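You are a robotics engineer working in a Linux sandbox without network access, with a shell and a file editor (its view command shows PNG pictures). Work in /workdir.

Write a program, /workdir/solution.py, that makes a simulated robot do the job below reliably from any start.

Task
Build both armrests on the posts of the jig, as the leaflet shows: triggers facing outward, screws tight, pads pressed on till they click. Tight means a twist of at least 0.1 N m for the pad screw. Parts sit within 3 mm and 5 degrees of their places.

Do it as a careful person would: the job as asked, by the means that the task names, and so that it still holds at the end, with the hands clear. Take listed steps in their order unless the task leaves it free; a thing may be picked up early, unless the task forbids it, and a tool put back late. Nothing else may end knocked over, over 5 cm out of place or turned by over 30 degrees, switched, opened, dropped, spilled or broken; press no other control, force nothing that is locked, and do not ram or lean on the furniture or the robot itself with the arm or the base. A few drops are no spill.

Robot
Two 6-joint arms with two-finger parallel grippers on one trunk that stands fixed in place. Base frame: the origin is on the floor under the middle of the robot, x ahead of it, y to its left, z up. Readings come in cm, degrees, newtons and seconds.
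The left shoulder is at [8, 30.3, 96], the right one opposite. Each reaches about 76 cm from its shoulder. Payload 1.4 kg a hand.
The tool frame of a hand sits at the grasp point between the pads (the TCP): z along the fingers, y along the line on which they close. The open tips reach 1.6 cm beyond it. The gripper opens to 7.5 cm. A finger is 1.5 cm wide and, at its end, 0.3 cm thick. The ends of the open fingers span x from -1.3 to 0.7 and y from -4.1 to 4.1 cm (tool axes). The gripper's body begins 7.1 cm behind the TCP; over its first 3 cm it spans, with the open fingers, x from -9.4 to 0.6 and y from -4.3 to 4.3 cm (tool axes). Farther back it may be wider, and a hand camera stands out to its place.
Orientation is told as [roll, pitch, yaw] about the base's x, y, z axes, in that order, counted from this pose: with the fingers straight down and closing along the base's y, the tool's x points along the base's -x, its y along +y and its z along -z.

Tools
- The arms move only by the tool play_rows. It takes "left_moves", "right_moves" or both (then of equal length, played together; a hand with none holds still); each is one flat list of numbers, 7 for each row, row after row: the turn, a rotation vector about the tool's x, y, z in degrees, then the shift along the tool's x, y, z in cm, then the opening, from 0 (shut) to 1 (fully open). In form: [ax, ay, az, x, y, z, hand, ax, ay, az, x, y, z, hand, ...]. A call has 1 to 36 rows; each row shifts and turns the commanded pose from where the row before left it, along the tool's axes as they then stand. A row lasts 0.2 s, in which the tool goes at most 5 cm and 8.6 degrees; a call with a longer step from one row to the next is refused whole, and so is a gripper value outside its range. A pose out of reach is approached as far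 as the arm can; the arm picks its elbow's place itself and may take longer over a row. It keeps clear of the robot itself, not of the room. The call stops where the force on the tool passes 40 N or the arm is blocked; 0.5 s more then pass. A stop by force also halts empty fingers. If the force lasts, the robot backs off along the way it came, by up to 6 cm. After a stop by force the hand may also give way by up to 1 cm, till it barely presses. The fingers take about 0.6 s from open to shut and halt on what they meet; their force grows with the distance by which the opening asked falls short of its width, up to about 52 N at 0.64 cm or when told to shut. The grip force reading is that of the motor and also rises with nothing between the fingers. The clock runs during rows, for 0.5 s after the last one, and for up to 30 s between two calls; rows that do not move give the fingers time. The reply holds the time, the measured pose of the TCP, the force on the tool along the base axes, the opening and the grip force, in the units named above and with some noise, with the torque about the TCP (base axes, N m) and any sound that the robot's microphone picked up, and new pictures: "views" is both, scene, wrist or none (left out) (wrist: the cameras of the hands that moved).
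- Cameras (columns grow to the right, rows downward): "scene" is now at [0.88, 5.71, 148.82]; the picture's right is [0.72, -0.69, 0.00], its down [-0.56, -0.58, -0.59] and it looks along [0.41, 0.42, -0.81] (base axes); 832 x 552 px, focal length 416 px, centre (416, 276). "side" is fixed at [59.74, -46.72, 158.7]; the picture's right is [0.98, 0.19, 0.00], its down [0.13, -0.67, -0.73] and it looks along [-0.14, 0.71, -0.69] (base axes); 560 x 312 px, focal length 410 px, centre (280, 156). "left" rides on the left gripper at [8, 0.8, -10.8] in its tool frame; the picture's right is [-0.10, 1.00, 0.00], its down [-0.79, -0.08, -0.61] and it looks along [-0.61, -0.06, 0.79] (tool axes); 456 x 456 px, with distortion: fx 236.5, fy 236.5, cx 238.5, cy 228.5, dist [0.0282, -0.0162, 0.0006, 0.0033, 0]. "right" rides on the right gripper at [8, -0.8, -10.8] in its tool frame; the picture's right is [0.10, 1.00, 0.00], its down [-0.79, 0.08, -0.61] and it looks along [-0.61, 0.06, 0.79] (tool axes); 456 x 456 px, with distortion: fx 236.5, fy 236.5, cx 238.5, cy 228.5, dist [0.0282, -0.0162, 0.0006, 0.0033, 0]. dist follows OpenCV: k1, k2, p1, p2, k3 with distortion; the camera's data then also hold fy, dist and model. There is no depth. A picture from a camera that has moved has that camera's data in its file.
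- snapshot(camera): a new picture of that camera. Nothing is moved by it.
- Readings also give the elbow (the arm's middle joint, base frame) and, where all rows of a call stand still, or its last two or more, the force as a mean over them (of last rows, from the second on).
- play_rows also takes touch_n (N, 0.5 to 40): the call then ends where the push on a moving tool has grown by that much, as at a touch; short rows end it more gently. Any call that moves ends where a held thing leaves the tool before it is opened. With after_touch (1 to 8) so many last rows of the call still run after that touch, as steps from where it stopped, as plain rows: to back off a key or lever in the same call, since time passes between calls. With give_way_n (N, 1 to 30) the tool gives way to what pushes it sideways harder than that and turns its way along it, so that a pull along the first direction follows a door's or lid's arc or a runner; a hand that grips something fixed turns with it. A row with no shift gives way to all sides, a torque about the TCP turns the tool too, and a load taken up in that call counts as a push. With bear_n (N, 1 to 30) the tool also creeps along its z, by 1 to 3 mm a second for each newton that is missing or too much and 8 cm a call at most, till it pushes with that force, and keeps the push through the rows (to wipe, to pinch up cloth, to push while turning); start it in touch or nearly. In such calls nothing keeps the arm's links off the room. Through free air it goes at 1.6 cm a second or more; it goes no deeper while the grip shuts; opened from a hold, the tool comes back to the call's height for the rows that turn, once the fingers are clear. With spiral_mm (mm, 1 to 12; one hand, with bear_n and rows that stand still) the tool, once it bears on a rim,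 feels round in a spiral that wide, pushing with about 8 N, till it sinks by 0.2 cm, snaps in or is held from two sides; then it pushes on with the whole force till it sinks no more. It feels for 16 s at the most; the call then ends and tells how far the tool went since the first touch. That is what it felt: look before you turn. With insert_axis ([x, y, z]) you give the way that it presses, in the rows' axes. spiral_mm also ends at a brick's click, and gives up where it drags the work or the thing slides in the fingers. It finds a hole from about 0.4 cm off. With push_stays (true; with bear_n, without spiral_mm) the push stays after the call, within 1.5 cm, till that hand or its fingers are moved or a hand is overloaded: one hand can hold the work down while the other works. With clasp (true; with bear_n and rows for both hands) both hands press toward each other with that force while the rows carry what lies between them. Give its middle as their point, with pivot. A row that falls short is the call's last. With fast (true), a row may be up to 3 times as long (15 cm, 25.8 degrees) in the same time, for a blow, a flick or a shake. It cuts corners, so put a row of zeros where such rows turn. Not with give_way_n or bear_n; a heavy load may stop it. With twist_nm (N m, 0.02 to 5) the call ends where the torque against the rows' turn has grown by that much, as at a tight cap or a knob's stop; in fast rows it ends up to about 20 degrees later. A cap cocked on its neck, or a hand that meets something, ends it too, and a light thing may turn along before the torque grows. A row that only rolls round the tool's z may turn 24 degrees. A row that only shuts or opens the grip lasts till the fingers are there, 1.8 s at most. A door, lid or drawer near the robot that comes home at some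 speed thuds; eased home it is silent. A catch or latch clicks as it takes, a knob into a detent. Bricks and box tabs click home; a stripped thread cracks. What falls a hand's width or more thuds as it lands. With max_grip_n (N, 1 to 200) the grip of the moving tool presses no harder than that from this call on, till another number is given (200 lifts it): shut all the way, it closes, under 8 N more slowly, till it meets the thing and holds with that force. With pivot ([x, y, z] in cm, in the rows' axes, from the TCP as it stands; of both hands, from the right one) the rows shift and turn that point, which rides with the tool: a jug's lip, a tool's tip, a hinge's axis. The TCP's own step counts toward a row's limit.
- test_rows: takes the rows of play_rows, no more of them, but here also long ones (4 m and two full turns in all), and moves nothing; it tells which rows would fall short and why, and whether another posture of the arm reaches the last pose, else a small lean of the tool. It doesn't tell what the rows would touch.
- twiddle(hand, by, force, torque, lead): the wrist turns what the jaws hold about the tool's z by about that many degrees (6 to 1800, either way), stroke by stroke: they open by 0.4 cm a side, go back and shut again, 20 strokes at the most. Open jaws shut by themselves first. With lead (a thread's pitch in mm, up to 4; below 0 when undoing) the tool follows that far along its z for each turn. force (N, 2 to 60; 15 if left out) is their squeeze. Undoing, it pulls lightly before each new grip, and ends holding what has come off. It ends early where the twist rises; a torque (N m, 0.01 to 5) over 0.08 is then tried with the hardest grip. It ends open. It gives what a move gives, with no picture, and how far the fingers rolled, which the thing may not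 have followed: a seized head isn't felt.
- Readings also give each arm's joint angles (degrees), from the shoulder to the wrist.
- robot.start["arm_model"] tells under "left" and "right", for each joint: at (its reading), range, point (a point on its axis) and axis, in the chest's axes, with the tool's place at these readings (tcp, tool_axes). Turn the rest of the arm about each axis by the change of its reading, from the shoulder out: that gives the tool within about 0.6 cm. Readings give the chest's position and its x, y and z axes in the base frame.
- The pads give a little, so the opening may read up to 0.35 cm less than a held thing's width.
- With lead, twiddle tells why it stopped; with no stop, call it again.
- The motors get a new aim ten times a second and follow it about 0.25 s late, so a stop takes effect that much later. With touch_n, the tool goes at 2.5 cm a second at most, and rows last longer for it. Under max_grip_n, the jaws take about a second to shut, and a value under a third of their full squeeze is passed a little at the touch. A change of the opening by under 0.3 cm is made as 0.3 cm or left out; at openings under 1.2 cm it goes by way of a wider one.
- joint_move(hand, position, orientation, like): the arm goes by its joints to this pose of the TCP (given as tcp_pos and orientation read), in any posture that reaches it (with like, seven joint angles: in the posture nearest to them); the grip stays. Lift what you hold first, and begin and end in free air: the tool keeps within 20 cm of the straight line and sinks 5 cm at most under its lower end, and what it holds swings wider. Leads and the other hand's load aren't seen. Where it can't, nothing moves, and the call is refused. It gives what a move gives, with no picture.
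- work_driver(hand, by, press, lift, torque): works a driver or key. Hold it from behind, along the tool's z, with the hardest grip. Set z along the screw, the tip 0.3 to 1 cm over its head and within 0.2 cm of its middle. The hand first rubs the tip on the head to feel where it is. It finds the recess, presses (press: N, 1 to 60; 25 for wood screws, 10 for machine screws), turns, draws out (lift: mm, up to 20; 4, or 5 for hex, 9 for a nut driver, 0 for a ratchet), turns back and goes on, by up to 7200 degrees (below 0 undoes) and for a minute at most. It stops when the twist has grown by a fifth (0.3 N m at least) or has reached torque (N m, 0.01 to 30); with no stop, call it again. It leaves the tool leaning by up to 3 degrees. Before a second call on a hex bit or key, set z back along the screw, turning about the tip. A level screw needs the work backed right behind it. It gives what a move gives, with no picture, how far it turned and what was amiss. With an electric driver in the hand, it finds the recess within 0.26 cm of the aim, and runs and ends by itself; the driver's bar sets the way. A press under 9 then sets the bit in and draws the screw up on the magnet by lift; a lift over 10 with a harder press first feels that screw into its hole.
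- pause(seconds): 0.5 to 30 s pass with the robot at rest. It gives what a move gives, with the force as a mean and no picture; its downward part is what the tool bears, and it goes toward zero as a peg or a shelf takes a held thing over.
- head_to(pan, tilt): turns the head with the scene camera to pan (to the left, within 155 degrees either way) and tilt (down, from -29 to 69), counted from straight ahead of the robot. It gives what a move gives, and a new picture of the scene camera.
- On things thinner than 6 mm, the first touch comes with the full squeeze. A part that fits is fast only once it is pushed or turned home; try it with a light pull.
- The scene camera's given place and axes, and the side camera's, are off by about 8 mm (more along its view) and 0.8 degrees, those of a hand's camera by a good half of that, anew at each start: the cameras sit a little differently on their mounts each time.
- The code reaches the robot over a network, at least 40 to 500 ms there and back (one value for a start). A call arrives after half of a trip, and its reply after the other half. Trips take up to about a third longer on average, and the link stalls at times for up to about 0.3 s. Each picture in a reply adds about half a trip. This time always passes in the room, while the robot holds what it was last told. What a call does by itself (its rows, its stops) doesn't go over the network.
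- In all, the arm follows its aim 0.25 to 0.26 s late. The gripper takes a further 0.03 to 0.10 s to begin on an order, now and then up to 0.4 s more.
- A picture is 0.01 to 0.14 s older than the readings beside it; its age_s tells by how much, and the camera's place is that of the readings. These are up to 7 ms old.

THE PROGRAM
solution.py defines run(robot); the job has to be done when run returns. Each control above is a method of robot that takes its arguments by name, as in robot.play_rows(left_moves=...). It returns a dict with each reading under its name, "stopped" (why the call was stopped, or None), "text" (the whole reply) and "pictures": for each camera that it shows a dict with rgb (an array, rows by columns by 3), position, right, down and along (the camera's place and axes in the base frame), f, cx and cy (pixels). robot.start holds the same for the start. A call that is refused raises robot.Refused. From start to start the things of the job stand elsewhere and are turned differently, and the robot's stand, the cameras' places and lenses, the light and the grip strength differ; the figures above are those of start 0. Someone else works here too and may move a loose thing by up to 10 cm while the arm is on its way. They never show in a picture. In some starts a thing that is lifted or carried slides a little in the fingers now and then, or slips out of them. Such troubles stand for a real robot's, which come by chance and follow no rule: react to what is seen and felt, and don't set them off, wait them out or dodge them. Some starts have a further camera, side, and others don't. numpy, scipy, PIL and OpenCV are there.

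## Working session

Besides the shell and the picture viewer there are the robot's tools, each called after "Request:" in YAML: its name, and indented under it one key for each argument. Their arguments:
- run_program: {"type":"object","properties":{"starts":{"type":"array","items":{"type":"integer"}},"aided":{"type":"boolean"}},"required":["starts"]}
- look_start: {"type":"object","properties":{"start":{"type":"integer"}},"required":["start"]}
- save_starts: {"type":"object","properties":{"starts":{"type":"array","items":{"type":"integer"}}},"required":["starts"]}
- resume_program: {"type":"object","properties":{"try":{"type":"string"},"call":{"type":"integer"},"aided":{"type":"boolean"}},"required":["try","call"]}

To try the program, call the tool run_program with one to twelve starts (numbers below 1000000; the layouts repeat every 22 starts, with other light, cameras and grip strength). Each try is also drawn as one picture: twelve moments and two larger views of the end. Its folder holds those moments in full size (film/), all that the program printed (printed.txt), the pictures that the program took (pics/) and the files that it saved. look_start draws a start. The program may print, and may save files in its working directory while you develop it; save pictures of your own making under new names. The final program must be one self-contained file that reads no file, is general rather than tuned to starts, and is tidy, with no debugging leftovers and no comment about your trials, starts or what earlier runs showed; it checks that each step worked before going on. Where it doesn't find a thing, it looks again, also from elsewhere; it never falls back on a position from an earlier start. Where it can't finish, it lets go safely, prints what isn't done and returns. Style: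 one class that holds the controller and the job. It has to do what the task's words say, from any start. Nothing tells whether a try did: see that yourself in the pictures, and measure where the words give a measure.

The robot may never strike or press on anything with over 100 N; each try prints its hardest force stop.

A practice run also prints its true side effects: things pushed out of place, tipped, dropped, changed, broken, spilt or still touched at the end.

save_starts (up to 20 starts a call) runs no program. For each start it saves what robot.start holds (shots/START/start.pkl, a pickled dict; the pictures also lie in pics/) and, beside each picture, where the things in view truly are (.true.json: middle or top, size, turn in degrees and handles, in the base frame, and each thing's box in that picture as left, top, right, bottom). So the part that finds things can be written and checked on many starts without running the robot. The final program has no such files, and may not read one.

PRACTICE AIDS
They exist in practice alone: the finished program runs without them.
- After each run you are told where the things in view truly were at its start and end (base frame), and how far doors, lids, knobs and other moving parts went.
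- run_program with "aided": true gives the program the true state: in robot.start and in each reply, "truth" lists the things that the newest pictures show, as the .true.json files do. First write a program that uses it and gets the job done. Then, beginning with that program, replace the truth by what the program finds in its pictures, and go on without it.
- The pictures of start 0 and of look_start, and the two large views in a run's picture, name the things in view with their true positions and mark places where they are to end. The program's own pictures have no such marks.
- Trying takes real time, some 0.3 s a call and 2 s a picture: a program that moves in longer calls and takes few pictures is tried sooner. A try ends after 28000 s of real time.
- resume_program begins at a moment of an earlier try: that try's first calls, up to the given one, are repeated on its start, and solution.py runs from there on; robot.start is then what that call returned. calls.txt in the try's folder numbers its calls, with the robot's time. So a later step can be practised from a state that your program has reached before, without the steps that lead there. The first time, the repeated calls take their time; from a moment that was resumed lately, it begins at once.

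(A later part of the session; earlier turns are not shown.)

View /workdir/v/a.png

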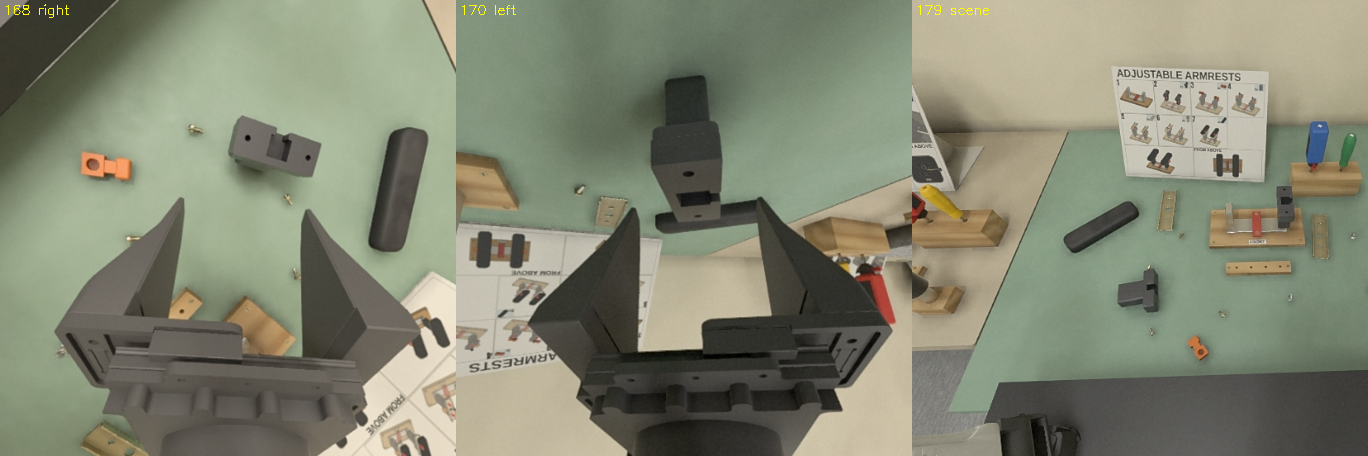

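```bash
cd /workdir && python3 - <<'E'
from light import *
L=light('070_start72')
for i in list(range(118,124))+list(range(127,137)):
    s=L[i][3]['right'];print(i,L[i][0][:5],len(L[i][1].get('right_moves',[]))//7,'read',fmt(s['read']),'aim-read',fmt(s['aim']-s['read']),L[i][2].get('time_s'),[l for l in L[i][2]['text'].split('\n') if 'short' in l or 'reach' in l or 'stop' in l or 'note' in l or 'clear' in l][:2])
# how far off is the first descent, over all picks
import re
R=[]
for r in runs('068','069','070'):
    N=notes(r)
    for j,(n,l) in enumerate(N):
        if l.startswith('pre-grasp') and N[j+1][1].startswith('settle'):
            e=[float(x) for x in N[j+1][1].split('[')[1].split(']')[0].split()]
            R.append((np.hypot(*e[:2]),e[2],r[-2:],n))
R.sort(reverse=True);print(len(R),np.percentile([x[0] for x in R],[50,90,99]),[(round(a,2),b,c,d) for a,b,c,d in R[:10]])
print(np.percentile([x[1] for x in R],[1,10,50,90,99]))
E
```

```text
118 play_ 0 read [-116 12 74 64 90 -2.42] aim-read [-0.07 -0.00 0.03 0.00 0.02 0.01] 433.4 []
119 play_ 0 read [-116 12 73 64 90 -2.40] aim-read [-0.10 -0.01 0.19 -0.04 0.02 -0.01] 444.6 []
120 play_ 36 read [59 47 66 57 110 54] aim-read [-175 -36 7.53 6.81 -19 -56] 453.3 []
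121 play_ 2 read [59 47 66 57 110 54] aim-read [-0.60 0.26 -1.33 0.17 0.25 -0.33] 454.6 []
122 pause 0 read [59 47 66 57 110 54] aim-read [0.00 0.00 0.02 0.01 -0.00 0.00] 456.6 []
123 snaps 0 read [59 47 66 57 110 54] aim-read [0.00 0.00 0.02 0.01 -0.00 0.00] None []
127 play_ 0 read [-116 11 74 64 90 -3.00] aim-read [0.02 0.03 0.05 0.03 0.08 0.10] 484.9 []
128 play_ 0 read [-116 11 74 64 90 -3.00] aim-read [0.02 -0.02 0.12 0.02 0.08 0.10] 496.4 []
129 play_ 36 read [57 49 61 61 107 53] aim-read [-174 -38 13 3.16 -16 -55] 504.7 []
130 play_ 3 read [57 49 61 61 106 53] aim-read [-0.43 1.37 -2.75 1.17 -0.14 -0.25] 506.1 []
131 pause 0 read [57 49 61 61 106 53] aim-read [0.03 0.05 -0.01 -0.01 0.01 0.00] 508.1 []
132 snaps 0 read [57 49 61 61 106 53] aim-read [0.03 0.05 -0.01 -0.01 0.01 0.00] None []
133 play_ 3 read [57 49 61 61 106 53] aim-read [0.01 0.08 -0.21 0.23 0.02 0.00] 510.4 []
134 play_ 10 read [57 52 61 57 105 52] aim-read [-0.19 0.73 0.99 0.40 1.29 -0.01] 513.3 []
135 play_ 8 read [56 55 62 58 107 52] aim-read [0.41 -0.96 -0.37 -0.15 -0.85 0.03] 515.7 []
136 play_ 8 read [56 54 61 57 106 52] aim-read [0.38 -0.77 -0.27 -0.36 -0.21 0.19] 518.2 []
436 [0.35 0.63 0.93] [(np.float64(1.05), -0.89, '68', 555), (np.float64(1.03), -0.69, '73', 606), (np.float64(1.02), -0.69, '62', 524), (np.float64(0.94), -0.7, '64', 504), (np.float64(0.94), -0.63, '66', 528), (np.float64(0.92), -0.71, '64', 424), (np.float64(0.91), -0.58, '44', 675), (np.float64(0.88), -0.56, '51', 749), (np.float64(0.88), -0.75, '64', 364), (np.float64(0.85), -0.53, '44', 252)]
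[-1.13 -0.81 -0.57 -0.35  0.06]
```

```bash
cd /workdir && cat ed.py && cat > p_a.py <<'E'
from ed import *
F='src/f_job.py'
sub(F,"""        self.jaws(arm, grasp.opening)
        self.line(arm, shift(z=0.6) @ goal)
""","""        wider = [grasp.opening + extra for extra in ((0.8,) if kind in SHINY else (2.8, 1.6, 0.8))]
        room = partial(self.clearance, arm, inverse(arm, goal), ignore=[thing], table=False, partner=False, sweep=3.5)
        self.jaws(arm, next((opening for opening in np.minimum(wider, FULL_OPENING) if room(opening) > 0.8), grasp.opening))
        self.line(arm, shift(z=0.6) @ goal)
""")
sub(F,"""        arm.first_grip = arm.grip
        self.note('gripped'""","""        arm.first_grip, thing.seat = arm.grip, None
        self.note('gripped'""")
sub(F,"""        self.line(arm, shift(*way) @ tool, step=0.4, learn=0)
        self.note('raked', apply(self.tool(arm), FINGER_ENDS))
""","""        if thing.kind in FOOTPRINTS:
            self.line(arm, shift(*way) @ tool, step=0.4, learn=0)
        else:
            for share in (0, 1):
                self.line(arm, shift(*share * way - [0, 0, 0.4]) @ tool, step=0.4, learn=0, push=(FINGER_ENDS, [0, 0, -1.5]))
        self.note('raked', apply(self.tool(arm), FINGER_ENDS))
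""")
sub(F,"""        def sight(swing, wide):
            held = loosened(arm.held.kind, pivot @ rot(Y, swing) @ inv(pivot) @ grip, np.multiply(doubt, [wide, 1, wide, 1, wide, 1]), pivot, hand)
""","""        def sight(swing, slide, wide):
            guess = pivot @ rot(Y, swing) @ inv(pivot) @ grip @ shift(z=-slide)
            held = loosened(arm.held.kind, guess, np.multiply(doubt, [wide, 1, wide, 1, wide, 1]), pivot, hand)
""")
sub(F,"""        outcomes = [sight(0, 1)]
        for swing in (0, -12, 12, -24, 24, -36, 36):
            if not shiny and max(outcomes, key=first)[0] < 0.7:
                outcomes.append(sight(swing, 3))
        share, pose, poses, steps = max(outcomes, key=first)
        if not shiny and share < 0.5:
""","""        outcomes = [sight(0, 0, 1)]
        for swing, slide in SLIPS:
            if not shiny and max(outcomes, key=first)[0] < 0.7:
                outcomes.append(sight(swing, slide, 3))
        share, pose, poses, steps = max(outcomes, key=first)
        if not shiny and share < 0.58:
""")
sub('src/b1_shapes.py',"""# Long parts turn""","""# How far a part may have swung (degrees) and slid down (cm) in the fingers, the likeliest first.
SLIPS = sorted(itertools.product(range(-36, 37, 12), (0, 0.7, 1.4, 2.1)), key=lambda slip: abs(slip[0]) + 8 * slip[1])[:22]
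# Long parts turn""")
between(F,"    def insert(self, arm, seat, grasp):","    def misfit(self",'''    def insert(self, arm, seat, grasp):
        """Put the held part into its seat and let go of it; if it does not rest there as it should, take it again."""
        thing, self.sounds = arm.held, []
        for attempt in range(3):
            if attempt:
                thing.pose = flat(*thing.pose[:2, 3], yaw_of(thing.pose), max(thing.pose[2, 3], (seat.host.pose @ seat.offset)[2, 3] + grasp.release))
                self.pick(arm, thing, grasp)
            thing.seat = seat
            if thing.kind == 'pad':
                self.seat_pad(arm, seat)
            else:
                self.enter(arm, seat, grasp.release)
            if thing.kind == 'column':
                self.slide_down(arm, seat)
            elif thing.kind == 'plate':
                self.hover(arm, seat, 0.35, highest=0.13, lowest=-0.13, looks=6)
            elif thing.kind == 'screw':
                # Fingertips that open on the plate's floor catch in it and throw the plate off.
                gap = apply(inv(seat.host.pose @ seat.offset) @ self.tool(arm), FINGER[:, :3])[:, 2].min()
                self.hoist(arm, FINGERTIPS, min(0.34 - gap, 1.05 - self.miss(arm, seat)[2]))
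                self.note('hoisted', gap)
            self.note('down', self.miss(arm, seat))
            self.release(arm, [0, 0, 3.5])
            if self.seated(arm, thing, seat):
                return
        self.forget(thing)
        raise Trouble('the %s does not stay in its seat' % thing.kind)

    def check_fall(self):
        """Look whether a part that slipped on the way to its seat has fallen into it."""
        (arm, thing), self.fallen = self.fallen, None
        self.park(self.other(arm))
        if not self.seated(arm, thing, thing.seat, (1, 2), 0.15):
            self.forget(thing)

    def seated(self, arm, thing, seat, looks=(0, 1, 2), caution=0):
        """Whether a part is seen to rest in its seat, and so counts as mounted. In doubt, the hand's camera looks again from elsewhere."""
        part, let_go, place = seat.part, thing.pose, seat.host.pose @ seat.offset
        for look in looks:
            if look:
                options, rays = self.viewpoints(arm, top_of(thing), part.distance - 4, part.distance + 6)
                if len(options):
                    self.travel(arm, options[np.argmax(unit(rays)[:, 2] + self.random.uniform(0, 0.4, len(options)))], hold=3)
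            views, results = self.views(arm, self.other(arm)), []
            for guess, roam in ((place @ shift(z=part.stand), 0), (let_go, 0), (let_go, 2)):
                results.append(self.inspect(thing, views, guess, roam))
                share, thing.pose = max(results, key=first)
                beside, over = self.misfit(thing, seat)
                self.note('INSERTED', thing.kind, share, self.misfit(thing, seat))
                if share > caution + (0.45 if thing.kind in SHINY else 0.6) and beside < part.play and over < part.stand + 0.4:
                    found = to_step(inv(place) @ thing.pose) * [1, 1, 0, 0, 0, 1] * (thing.kind in ('trigger', 'plate'))
                    thing.pose = thing.usual = place @ from_step(found) @ shift(z=part.stand)
                    thing.loose, seat.post.parts[seat.name] = False, thing
                    return True
        return False

''')
sub(F,"""        results = fit([(view, item) for item in [part] + fixed for view in views], others, (5, 4, 3, 2, 2), 3)[:2]
        self.note('inspected', results, part.parent.step, pictures=[(view, [part]) for view in views])
        return overall(results), world(part)
""","""        results = fit([(view, item) for item in [part] + fixed for view in views], others, (5, 4, 3, 2, 2), 3).reshape(-1, len(views), 2)
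        self.note('inspected', results[0], part.parent.step, np.array([overall(r) for r in results[1:]]), pictures=[(view, [part]) for view in views])
        if thing.kind == 'screw' and overall(results[1 + fixed.index(thing.seat.post.parts['plate'])]) < 0.3:
            return 0, guess
        return overall(results[0]), world(part)
""")
C='src/c_motion.py'
sub(C,"""            thing.pose = self.holder.pose @ DRIVER_STOWED
        else:
            self.forget(thing)
""","""            thing.pose = self.holder.pose @ DRIVER_STOWED
        elif thing.seat:
            thing.pose, self.fallen = thing.seat.host.pose @ thing.seat.offset, (arm, thing)
        else:
            self.forget(thing)
""")
sub(C,"""        self.driver, self.counted, self.setbacks, self.last_seen, self.mislaid = None, False, 0, np.zeros(3), set()
""","""        self.driver, self.fallen, self.counted, self.setbacks = None, None, False, 0
        self.last_seen, self.mislaid = np.zeros(3), set()
""")
sub('src/g_main.py',"""        steps = [('find the parts', self.take_inventory)] * (not self.counted)
""","""        steps = [('see where a part has fallen', self.check_fall)] * bool(self.fallen)
        steps += [('find the parts', self.take_inventory)] * (not self.counted)
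""")
E
python3 p_a.py && sed -i "s/vars(s).setdefault('vain_looks',\[\])/vars(s).setdefault('vain_looks',[]);vars(s).setdefault('fallen',None)/" devb.py && python3 t_65.py && sed -n 150,168p src/a_geo.py; grep -n "last_seen" src/*.py
```

```text
def sub(p,a,b):
    p='/workdir/src/'+p;s=open(p).read();assert a in s,(p,a);open(p,'w').write(s.replace(a,b))
def between(p,a,b,new):
    p='/workdir/src/'+p;s=open(p).read();i=s.index(a);j=s.index(b,i) if b else len(s);open(p,'w').write(s[:i]+new+s[j:])
src/c_motion.py:8:        self.driver, self.counted, self.setbacks, self.last_seen, self.mislaid = None, False, 0, np.zeros(3), set()
src/d_look.py:244:            self.last_seen, self.counted = thing.pose[:3, 3], False
src/d_look.py:305:        self.unseen = np.where(in_view(view, self.cells, self.things), 0.1, 1.0) + (norm((self.cells - self.last_seen)[:, :2]) < 13)Traceback (most recent call last):
  File "/workdir/p_a.py", line 3, in <module>
    sub(F,"""        self.jaws(arm, grasp.opening)
    ~~~^^^^^^^^^^^^^^^^^^^^^^^^^^^^^^^^^^^^^^^^^^^
            self.line(arm, shift(z=0.6) @ goal)
            ^^^^^^^^^^^^^^^^^^^^^^^^^^^^^^^^^^^
    ...<3 lines>...
            self.line(arm, shift(z=0.6) @ goal)
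            ^^^^^^^^^^^^^^^^^^^^^^^^^^^^^^^^^^^
    """)
    ^^^^
  File "/workdir/ed.py", line 2, in sub
    p='/workdir/src/'+p;s=open(p).read();assert a in s,(p,a);open(p,'w').write(s.replace(a,b))
                          ~~~~^^^
FileNotFoundError: [Errno 2] No such file or directory: '/workdir/src/src/f_job.py'
```

```bash
cd /workdir && sed -i "s#'src/#'#g" p_a.py && python3 - <<'E'
s=open('/workdir/p_a.py').read()
s=s.replace("            thing.seat = seat\n","")
s+='''
sub(F,"""        self.check_grip(arm)
        self.post_observer(arm, seat)
""","""        arm.held.seat = seat
        self.check_grip(arm)
        self.post_observer(arm, seat)
""")
sub(F,"slipped on the way to its seat","slipped over its seat")
'''
open('/workdir/p_a.py','w').write(s)
E
python3 p_a.py && sed -i "s/vars(s).setdefault('vain_looks',\[\])/vars(s).setdefault('vain_looks',[]);vars(s).setdefault('fallen',None)/" devb.py && python3 t_65.py && sed -n 150,168p src/a_geo.py
cat > t_in.py <<'E'
from off2 import *
import re
for r in sys.argv[1:]:
    r=r.replace('_','_start');L=readlog(r);N=[l.split() for l in open('runs/%s/notes.txt'%r) if l[:1].isdigit()]
    ck=None;out=[];done=set()
    for w in N:
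        if w[1]=='CHECKPOINT' and w[2].isdigit(): ck=w[2]
        if w[1]=='MOVE': mv=w
        if w[1]=='INSERTED' and w[2]=='screw' and w[0] not in done:
            n=int(w[0]);done.add(w[0]);D=load('runs/%s/state_%s.pkl'%(r,ck));h='left' if 'left' in mv else 'right';arm=D.arms[h]
            m=re.search(r'\((-?1), (.*?)\)',' '.join(mv));post=[p for p in D.posts if p.side==int(m[1])][0];seat=D.seats('screw',post,float(m[2]))[0]
            t=body('screw',np.eye(4));t.loose=True;t.seat=seat;D.things.append(t);restore(D,L,n,[n-1,n]);got=[]
            D.note=lambda *a,**k:got.append(a)
            res=D.inspect(t,D.views(arm,D.other(arm)),seat.host.pose@seat.offset@shift(z=.68),0)
            fixed=[x for x in D.things if not x.loose and x.kind in ('jig','column','trigger','plate')]
            out.append('%d:%.2f/%.2f'%(n,res[0],got[0][3][fixed.index(post.parts['plate'])]))
    print(r,*out)
E
python3 t_in.py 070_72 068_60 070_70 070_75
```

```text
measured [169 0.37 161 0.45 15 0.27 59 0.61] [-0.19 -0.04 -0.42 2.64 -0.84 -1.24]
measured [177 0.43 151 0.52 15 0.27 59 0.64] [0.52 0.01 -0.71 2.26 -0.89 0.82]
measured [175 0.59 162 0.65 24 0.50 59 0.59] [1.18 0.04 0.63 -6.38 -0.09 -1.54]
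measured [171 0.89 170 0.82 25 0.52 59 0.61] [0.88 -0.02 0.14 0.16 -0.89 -0.03]
    room = np.minimum(q - LIMITS[:, 0], LIMITS[:, 1] - q) - [0, 0, 8, 0, 0, 0]
    return np.nan_to_num(room.min(-1), nan=-99)


def beads(a, b, count, radius):
    return np.c_[np.linspace(a, b, count), np.full(count, radius)]


def finger_beads():
    """Points on one shut finger; its thickness grows along y."""
    levels = np.r_[1.55, 1.1, np.arange(0.8, -1.4, -0.3), -1.8, -3.3, -4.5, -5.1, -6.6]
    known = [-5.1, -4.5, -3.3, -1.8, -0.9, 0, 1.55]
    backs = np.interp(levels, known, [-9.4, -7, -5, -3.3, -2.5, -1.75, -0.45])
    thick = np.interp(levels, known, [2.2, 2.0, 1.55, 1.1, 0.8, 0.55, 0.3])
    return np.vstack([beads([0.65, y, z], [back, y, z], int(2 + (0.65 - back) / 2.2), np.clip(-0.15 * (z + 1.5), 0, 0.7))
                      for z, back, t in zip(levels, backs, thick) for y in (0, t)])


FINGER = finger_beads()
070_start72 554:1.00/0.85 599:0.61/0.77 645:0.39/0.41 687:0.62/0.31
068_start60 457:0.54/0.81 482:0.86/0.68 540:0.46/0.81 575:0.70/0.30
070_start70 565:0.54/0.72 603:0.62/0.75 642:0.71/0.89 671:0.61/0.90
070_start75 463:0.81/0.83 547:0.67/0.86 597:0.78/0.81 643:0.81/0.81
```

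```bash
cd /workdir && sed -i "s/parts\['plate'\])\]) < 0.3:/parts['plate'])]) < 0.5:/" src/f_job.py && grep -n "parts\['plate'\])" src/f_job.py && python3 - <<'E'
import cv2,json
a=cv2.imread('start0/pics/000_scene.png');b=cv2.imread('start0/pics/000_side.png')
b=cv2.resize(b,(990,552));import numpy as np
cv2.imwrite('v/a.png',np.hstack([a,b]))
T=json.load(open('shots/0/pics/000_scene.true.json')) if __import__('os').path.exists('shots/0/pics/000_scene.true.json') else None
if T:
    for t in (T if isinstance(T,list) else T.get('things',T)): print(t['name'][:25],t.get('centre') or t.get('middle'),t.get('yaw'))
E
ls shots/0 shots/0/pics | head -20; cat sim.py | head -50
```

```text
409:        if thing.kind == 'screw' and overall(results[1 + fixed.index(thing.seat.post.parts['plate'])]) < 0.5:
arm column [53.2, 47.9, 78.2] 48.0
height trigger [26.8, 25.3, 74.8] 42.0
trigger spring [38.7, 48.8, 74.9] 171.0
pad plate [36.1, 60.2, 74.5] -79.0
arm column [47.5, 9.8, 78.2] -137.0
height trigger [32.9, 18.8, 74.8] -41.0
trigger spring [41.4, 15.6, 74.9] 41.0
pad plate [64.1, 21.6, 74.5] 52.0
pad screw [26.5, 30.7, 74.4] -60.0
pad screw [55.6, 20.0, 74.4] -3.0
arm pad [14.4, 65.3, 75.4] 147.0
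pad screw [47.1, 15.9, 74.4] -155.0
pad screw [60.9, 37.3, 74.4] -163.0
arm pad [79.4, 14.6, 75.4] 148.0
electric cross screwdrive [69.8, 36.2, 89.9] -45.0
shots/0:
pics
start.pkl

shots/0/pics:
000_left.json
000_left.png
000_left.true.json
000_right.json
000_right.png
000_right.true.json
000_scene.json
000_scene.png
000_scene.true.json
000_side.json
000_side.png
000_side.true.json
# offline run of the planner alone, with ideal handling
from lay import *
import time
def parts(D):
    out=[]
    for t in D.truth:
        k=KIND.get(t['name'])
        if k in RESTS:
            if k=='screw' and t['centre'][2]>74.5 and t['tilt']>40: continue
            b=body(k,flat(*t['centre'][:2],t['yaw'] or 0)@RESTS[k][int(k=='screw' and t['tilt']>120)][0]);b.loose=b.sure=True;b.score=1;out.append(b)
    return out
class Sim(Dev):
    def note(s,*a,**k):
        if a[0]=='MOVE': s.story.append('%s%s%s%.1f'%(a[1][:2],a[3][0].upper(),'=' if a[5] else '~' if a[6] else '>',a[4]))
        if a[0]=='GATHER': s.story.append('G')
    def look_at(s,t): return None,t
    def rider(s,*a): return 0
    def survey(s): pass
    def locate(s,*a,**k): return True
    def pick(s,arm,t,g): s.now=t;s.picked.append((t.kind,arm.name,t.pose.copy(),g))
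    def rake(s,t):
        arm,tool,way,f=s.choose_stroke(t);s.story.append('RAKE%s %s %s %s'%(arm.name[0],str(apply(tool,FINGER_ENDS)),fmt(way),fmt(inverse(arm,tool))));t.pose=f;s.story.append("-> %s %.0f"%(fmt(f[:2,3]),yaw_of(f)))
    def put_down(s,arm,pose): s.now.pose=pose
    def insert(s,arm,seat,rel):
        t=s.now;t.pose=t.usual=seat.host.pose@shift(z=seat.part.stand)@seat.offset;t.loose=False;seat.post.parts[seat.name]=t
def setup(s,jitter=0,seed=0):
    D=scene(s);D.__class__=Sim;D.things+=parts(D);D.story=[];D.picked=[]
    D.posts=[Record(side=side,parts={},plan={},driven={},tight=set()) for side in (1,-1)]
    for post,kind in itertools.product(D.posts,('column','plate')):
        seat=D.seats(kind,post)[0];post.plan[kind]=body(kind,seat.host.pose@seat.offset)
    return D
def play(D):
    for kind in STEPS:
        n=0
        while D.open_seats(kind):
            if not D.loose(kind):
                seat=D.open_seats(kind)[0];t=body(kind,seat.host.pose@seat.offset);seat.post.parts[seat.name]=t;D.things.append(t);D.story.append('('+kind[:2]+')');continue
            try: D.mount(kind)
            except Trouble as e:
                t=max(D.loose(kind),key=lambda t:t.tries);D.story.append('!!%s %s'%(e,fmt(t.pose[:2,3])));n+=1
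                if t.tries>2 or n>3: D.forget(t)
if __name__=='__main__':
    for s in map(int,sys.argv[1:]):
        t0=time.time();D=setup(s);play(D);print(s,*D.story,'[%.0fs]'%(time.time()-t0),flush=True)
```

View /workdir/v/a.png

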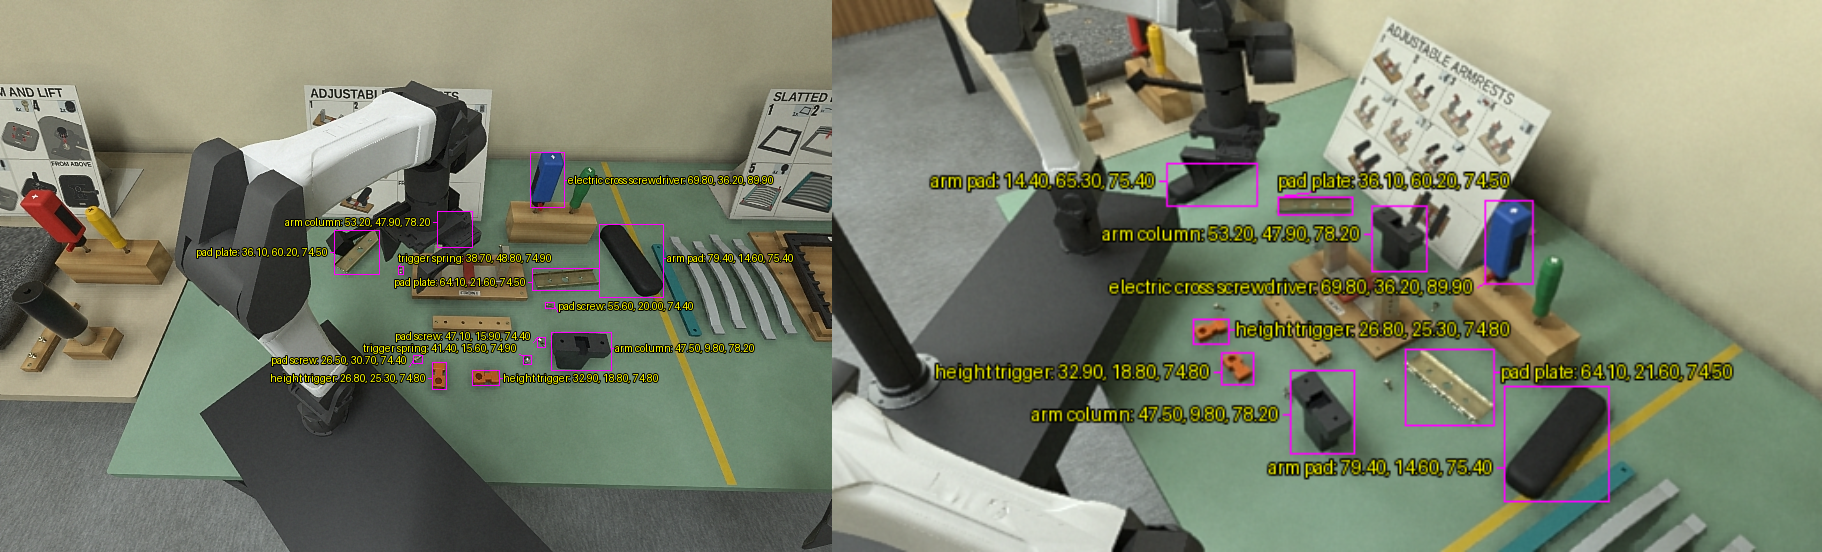

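```bash
cd /workdir && cp -r src src_v10 && echo '{"real":6500,"troubles":8,"exp":0}' > dev.json && printf "import sys;sys.path.insert(0,'/workdir')\nfrom full import run\n" > solution.py && python3 -c "import full"
```

```text
(no output)
```

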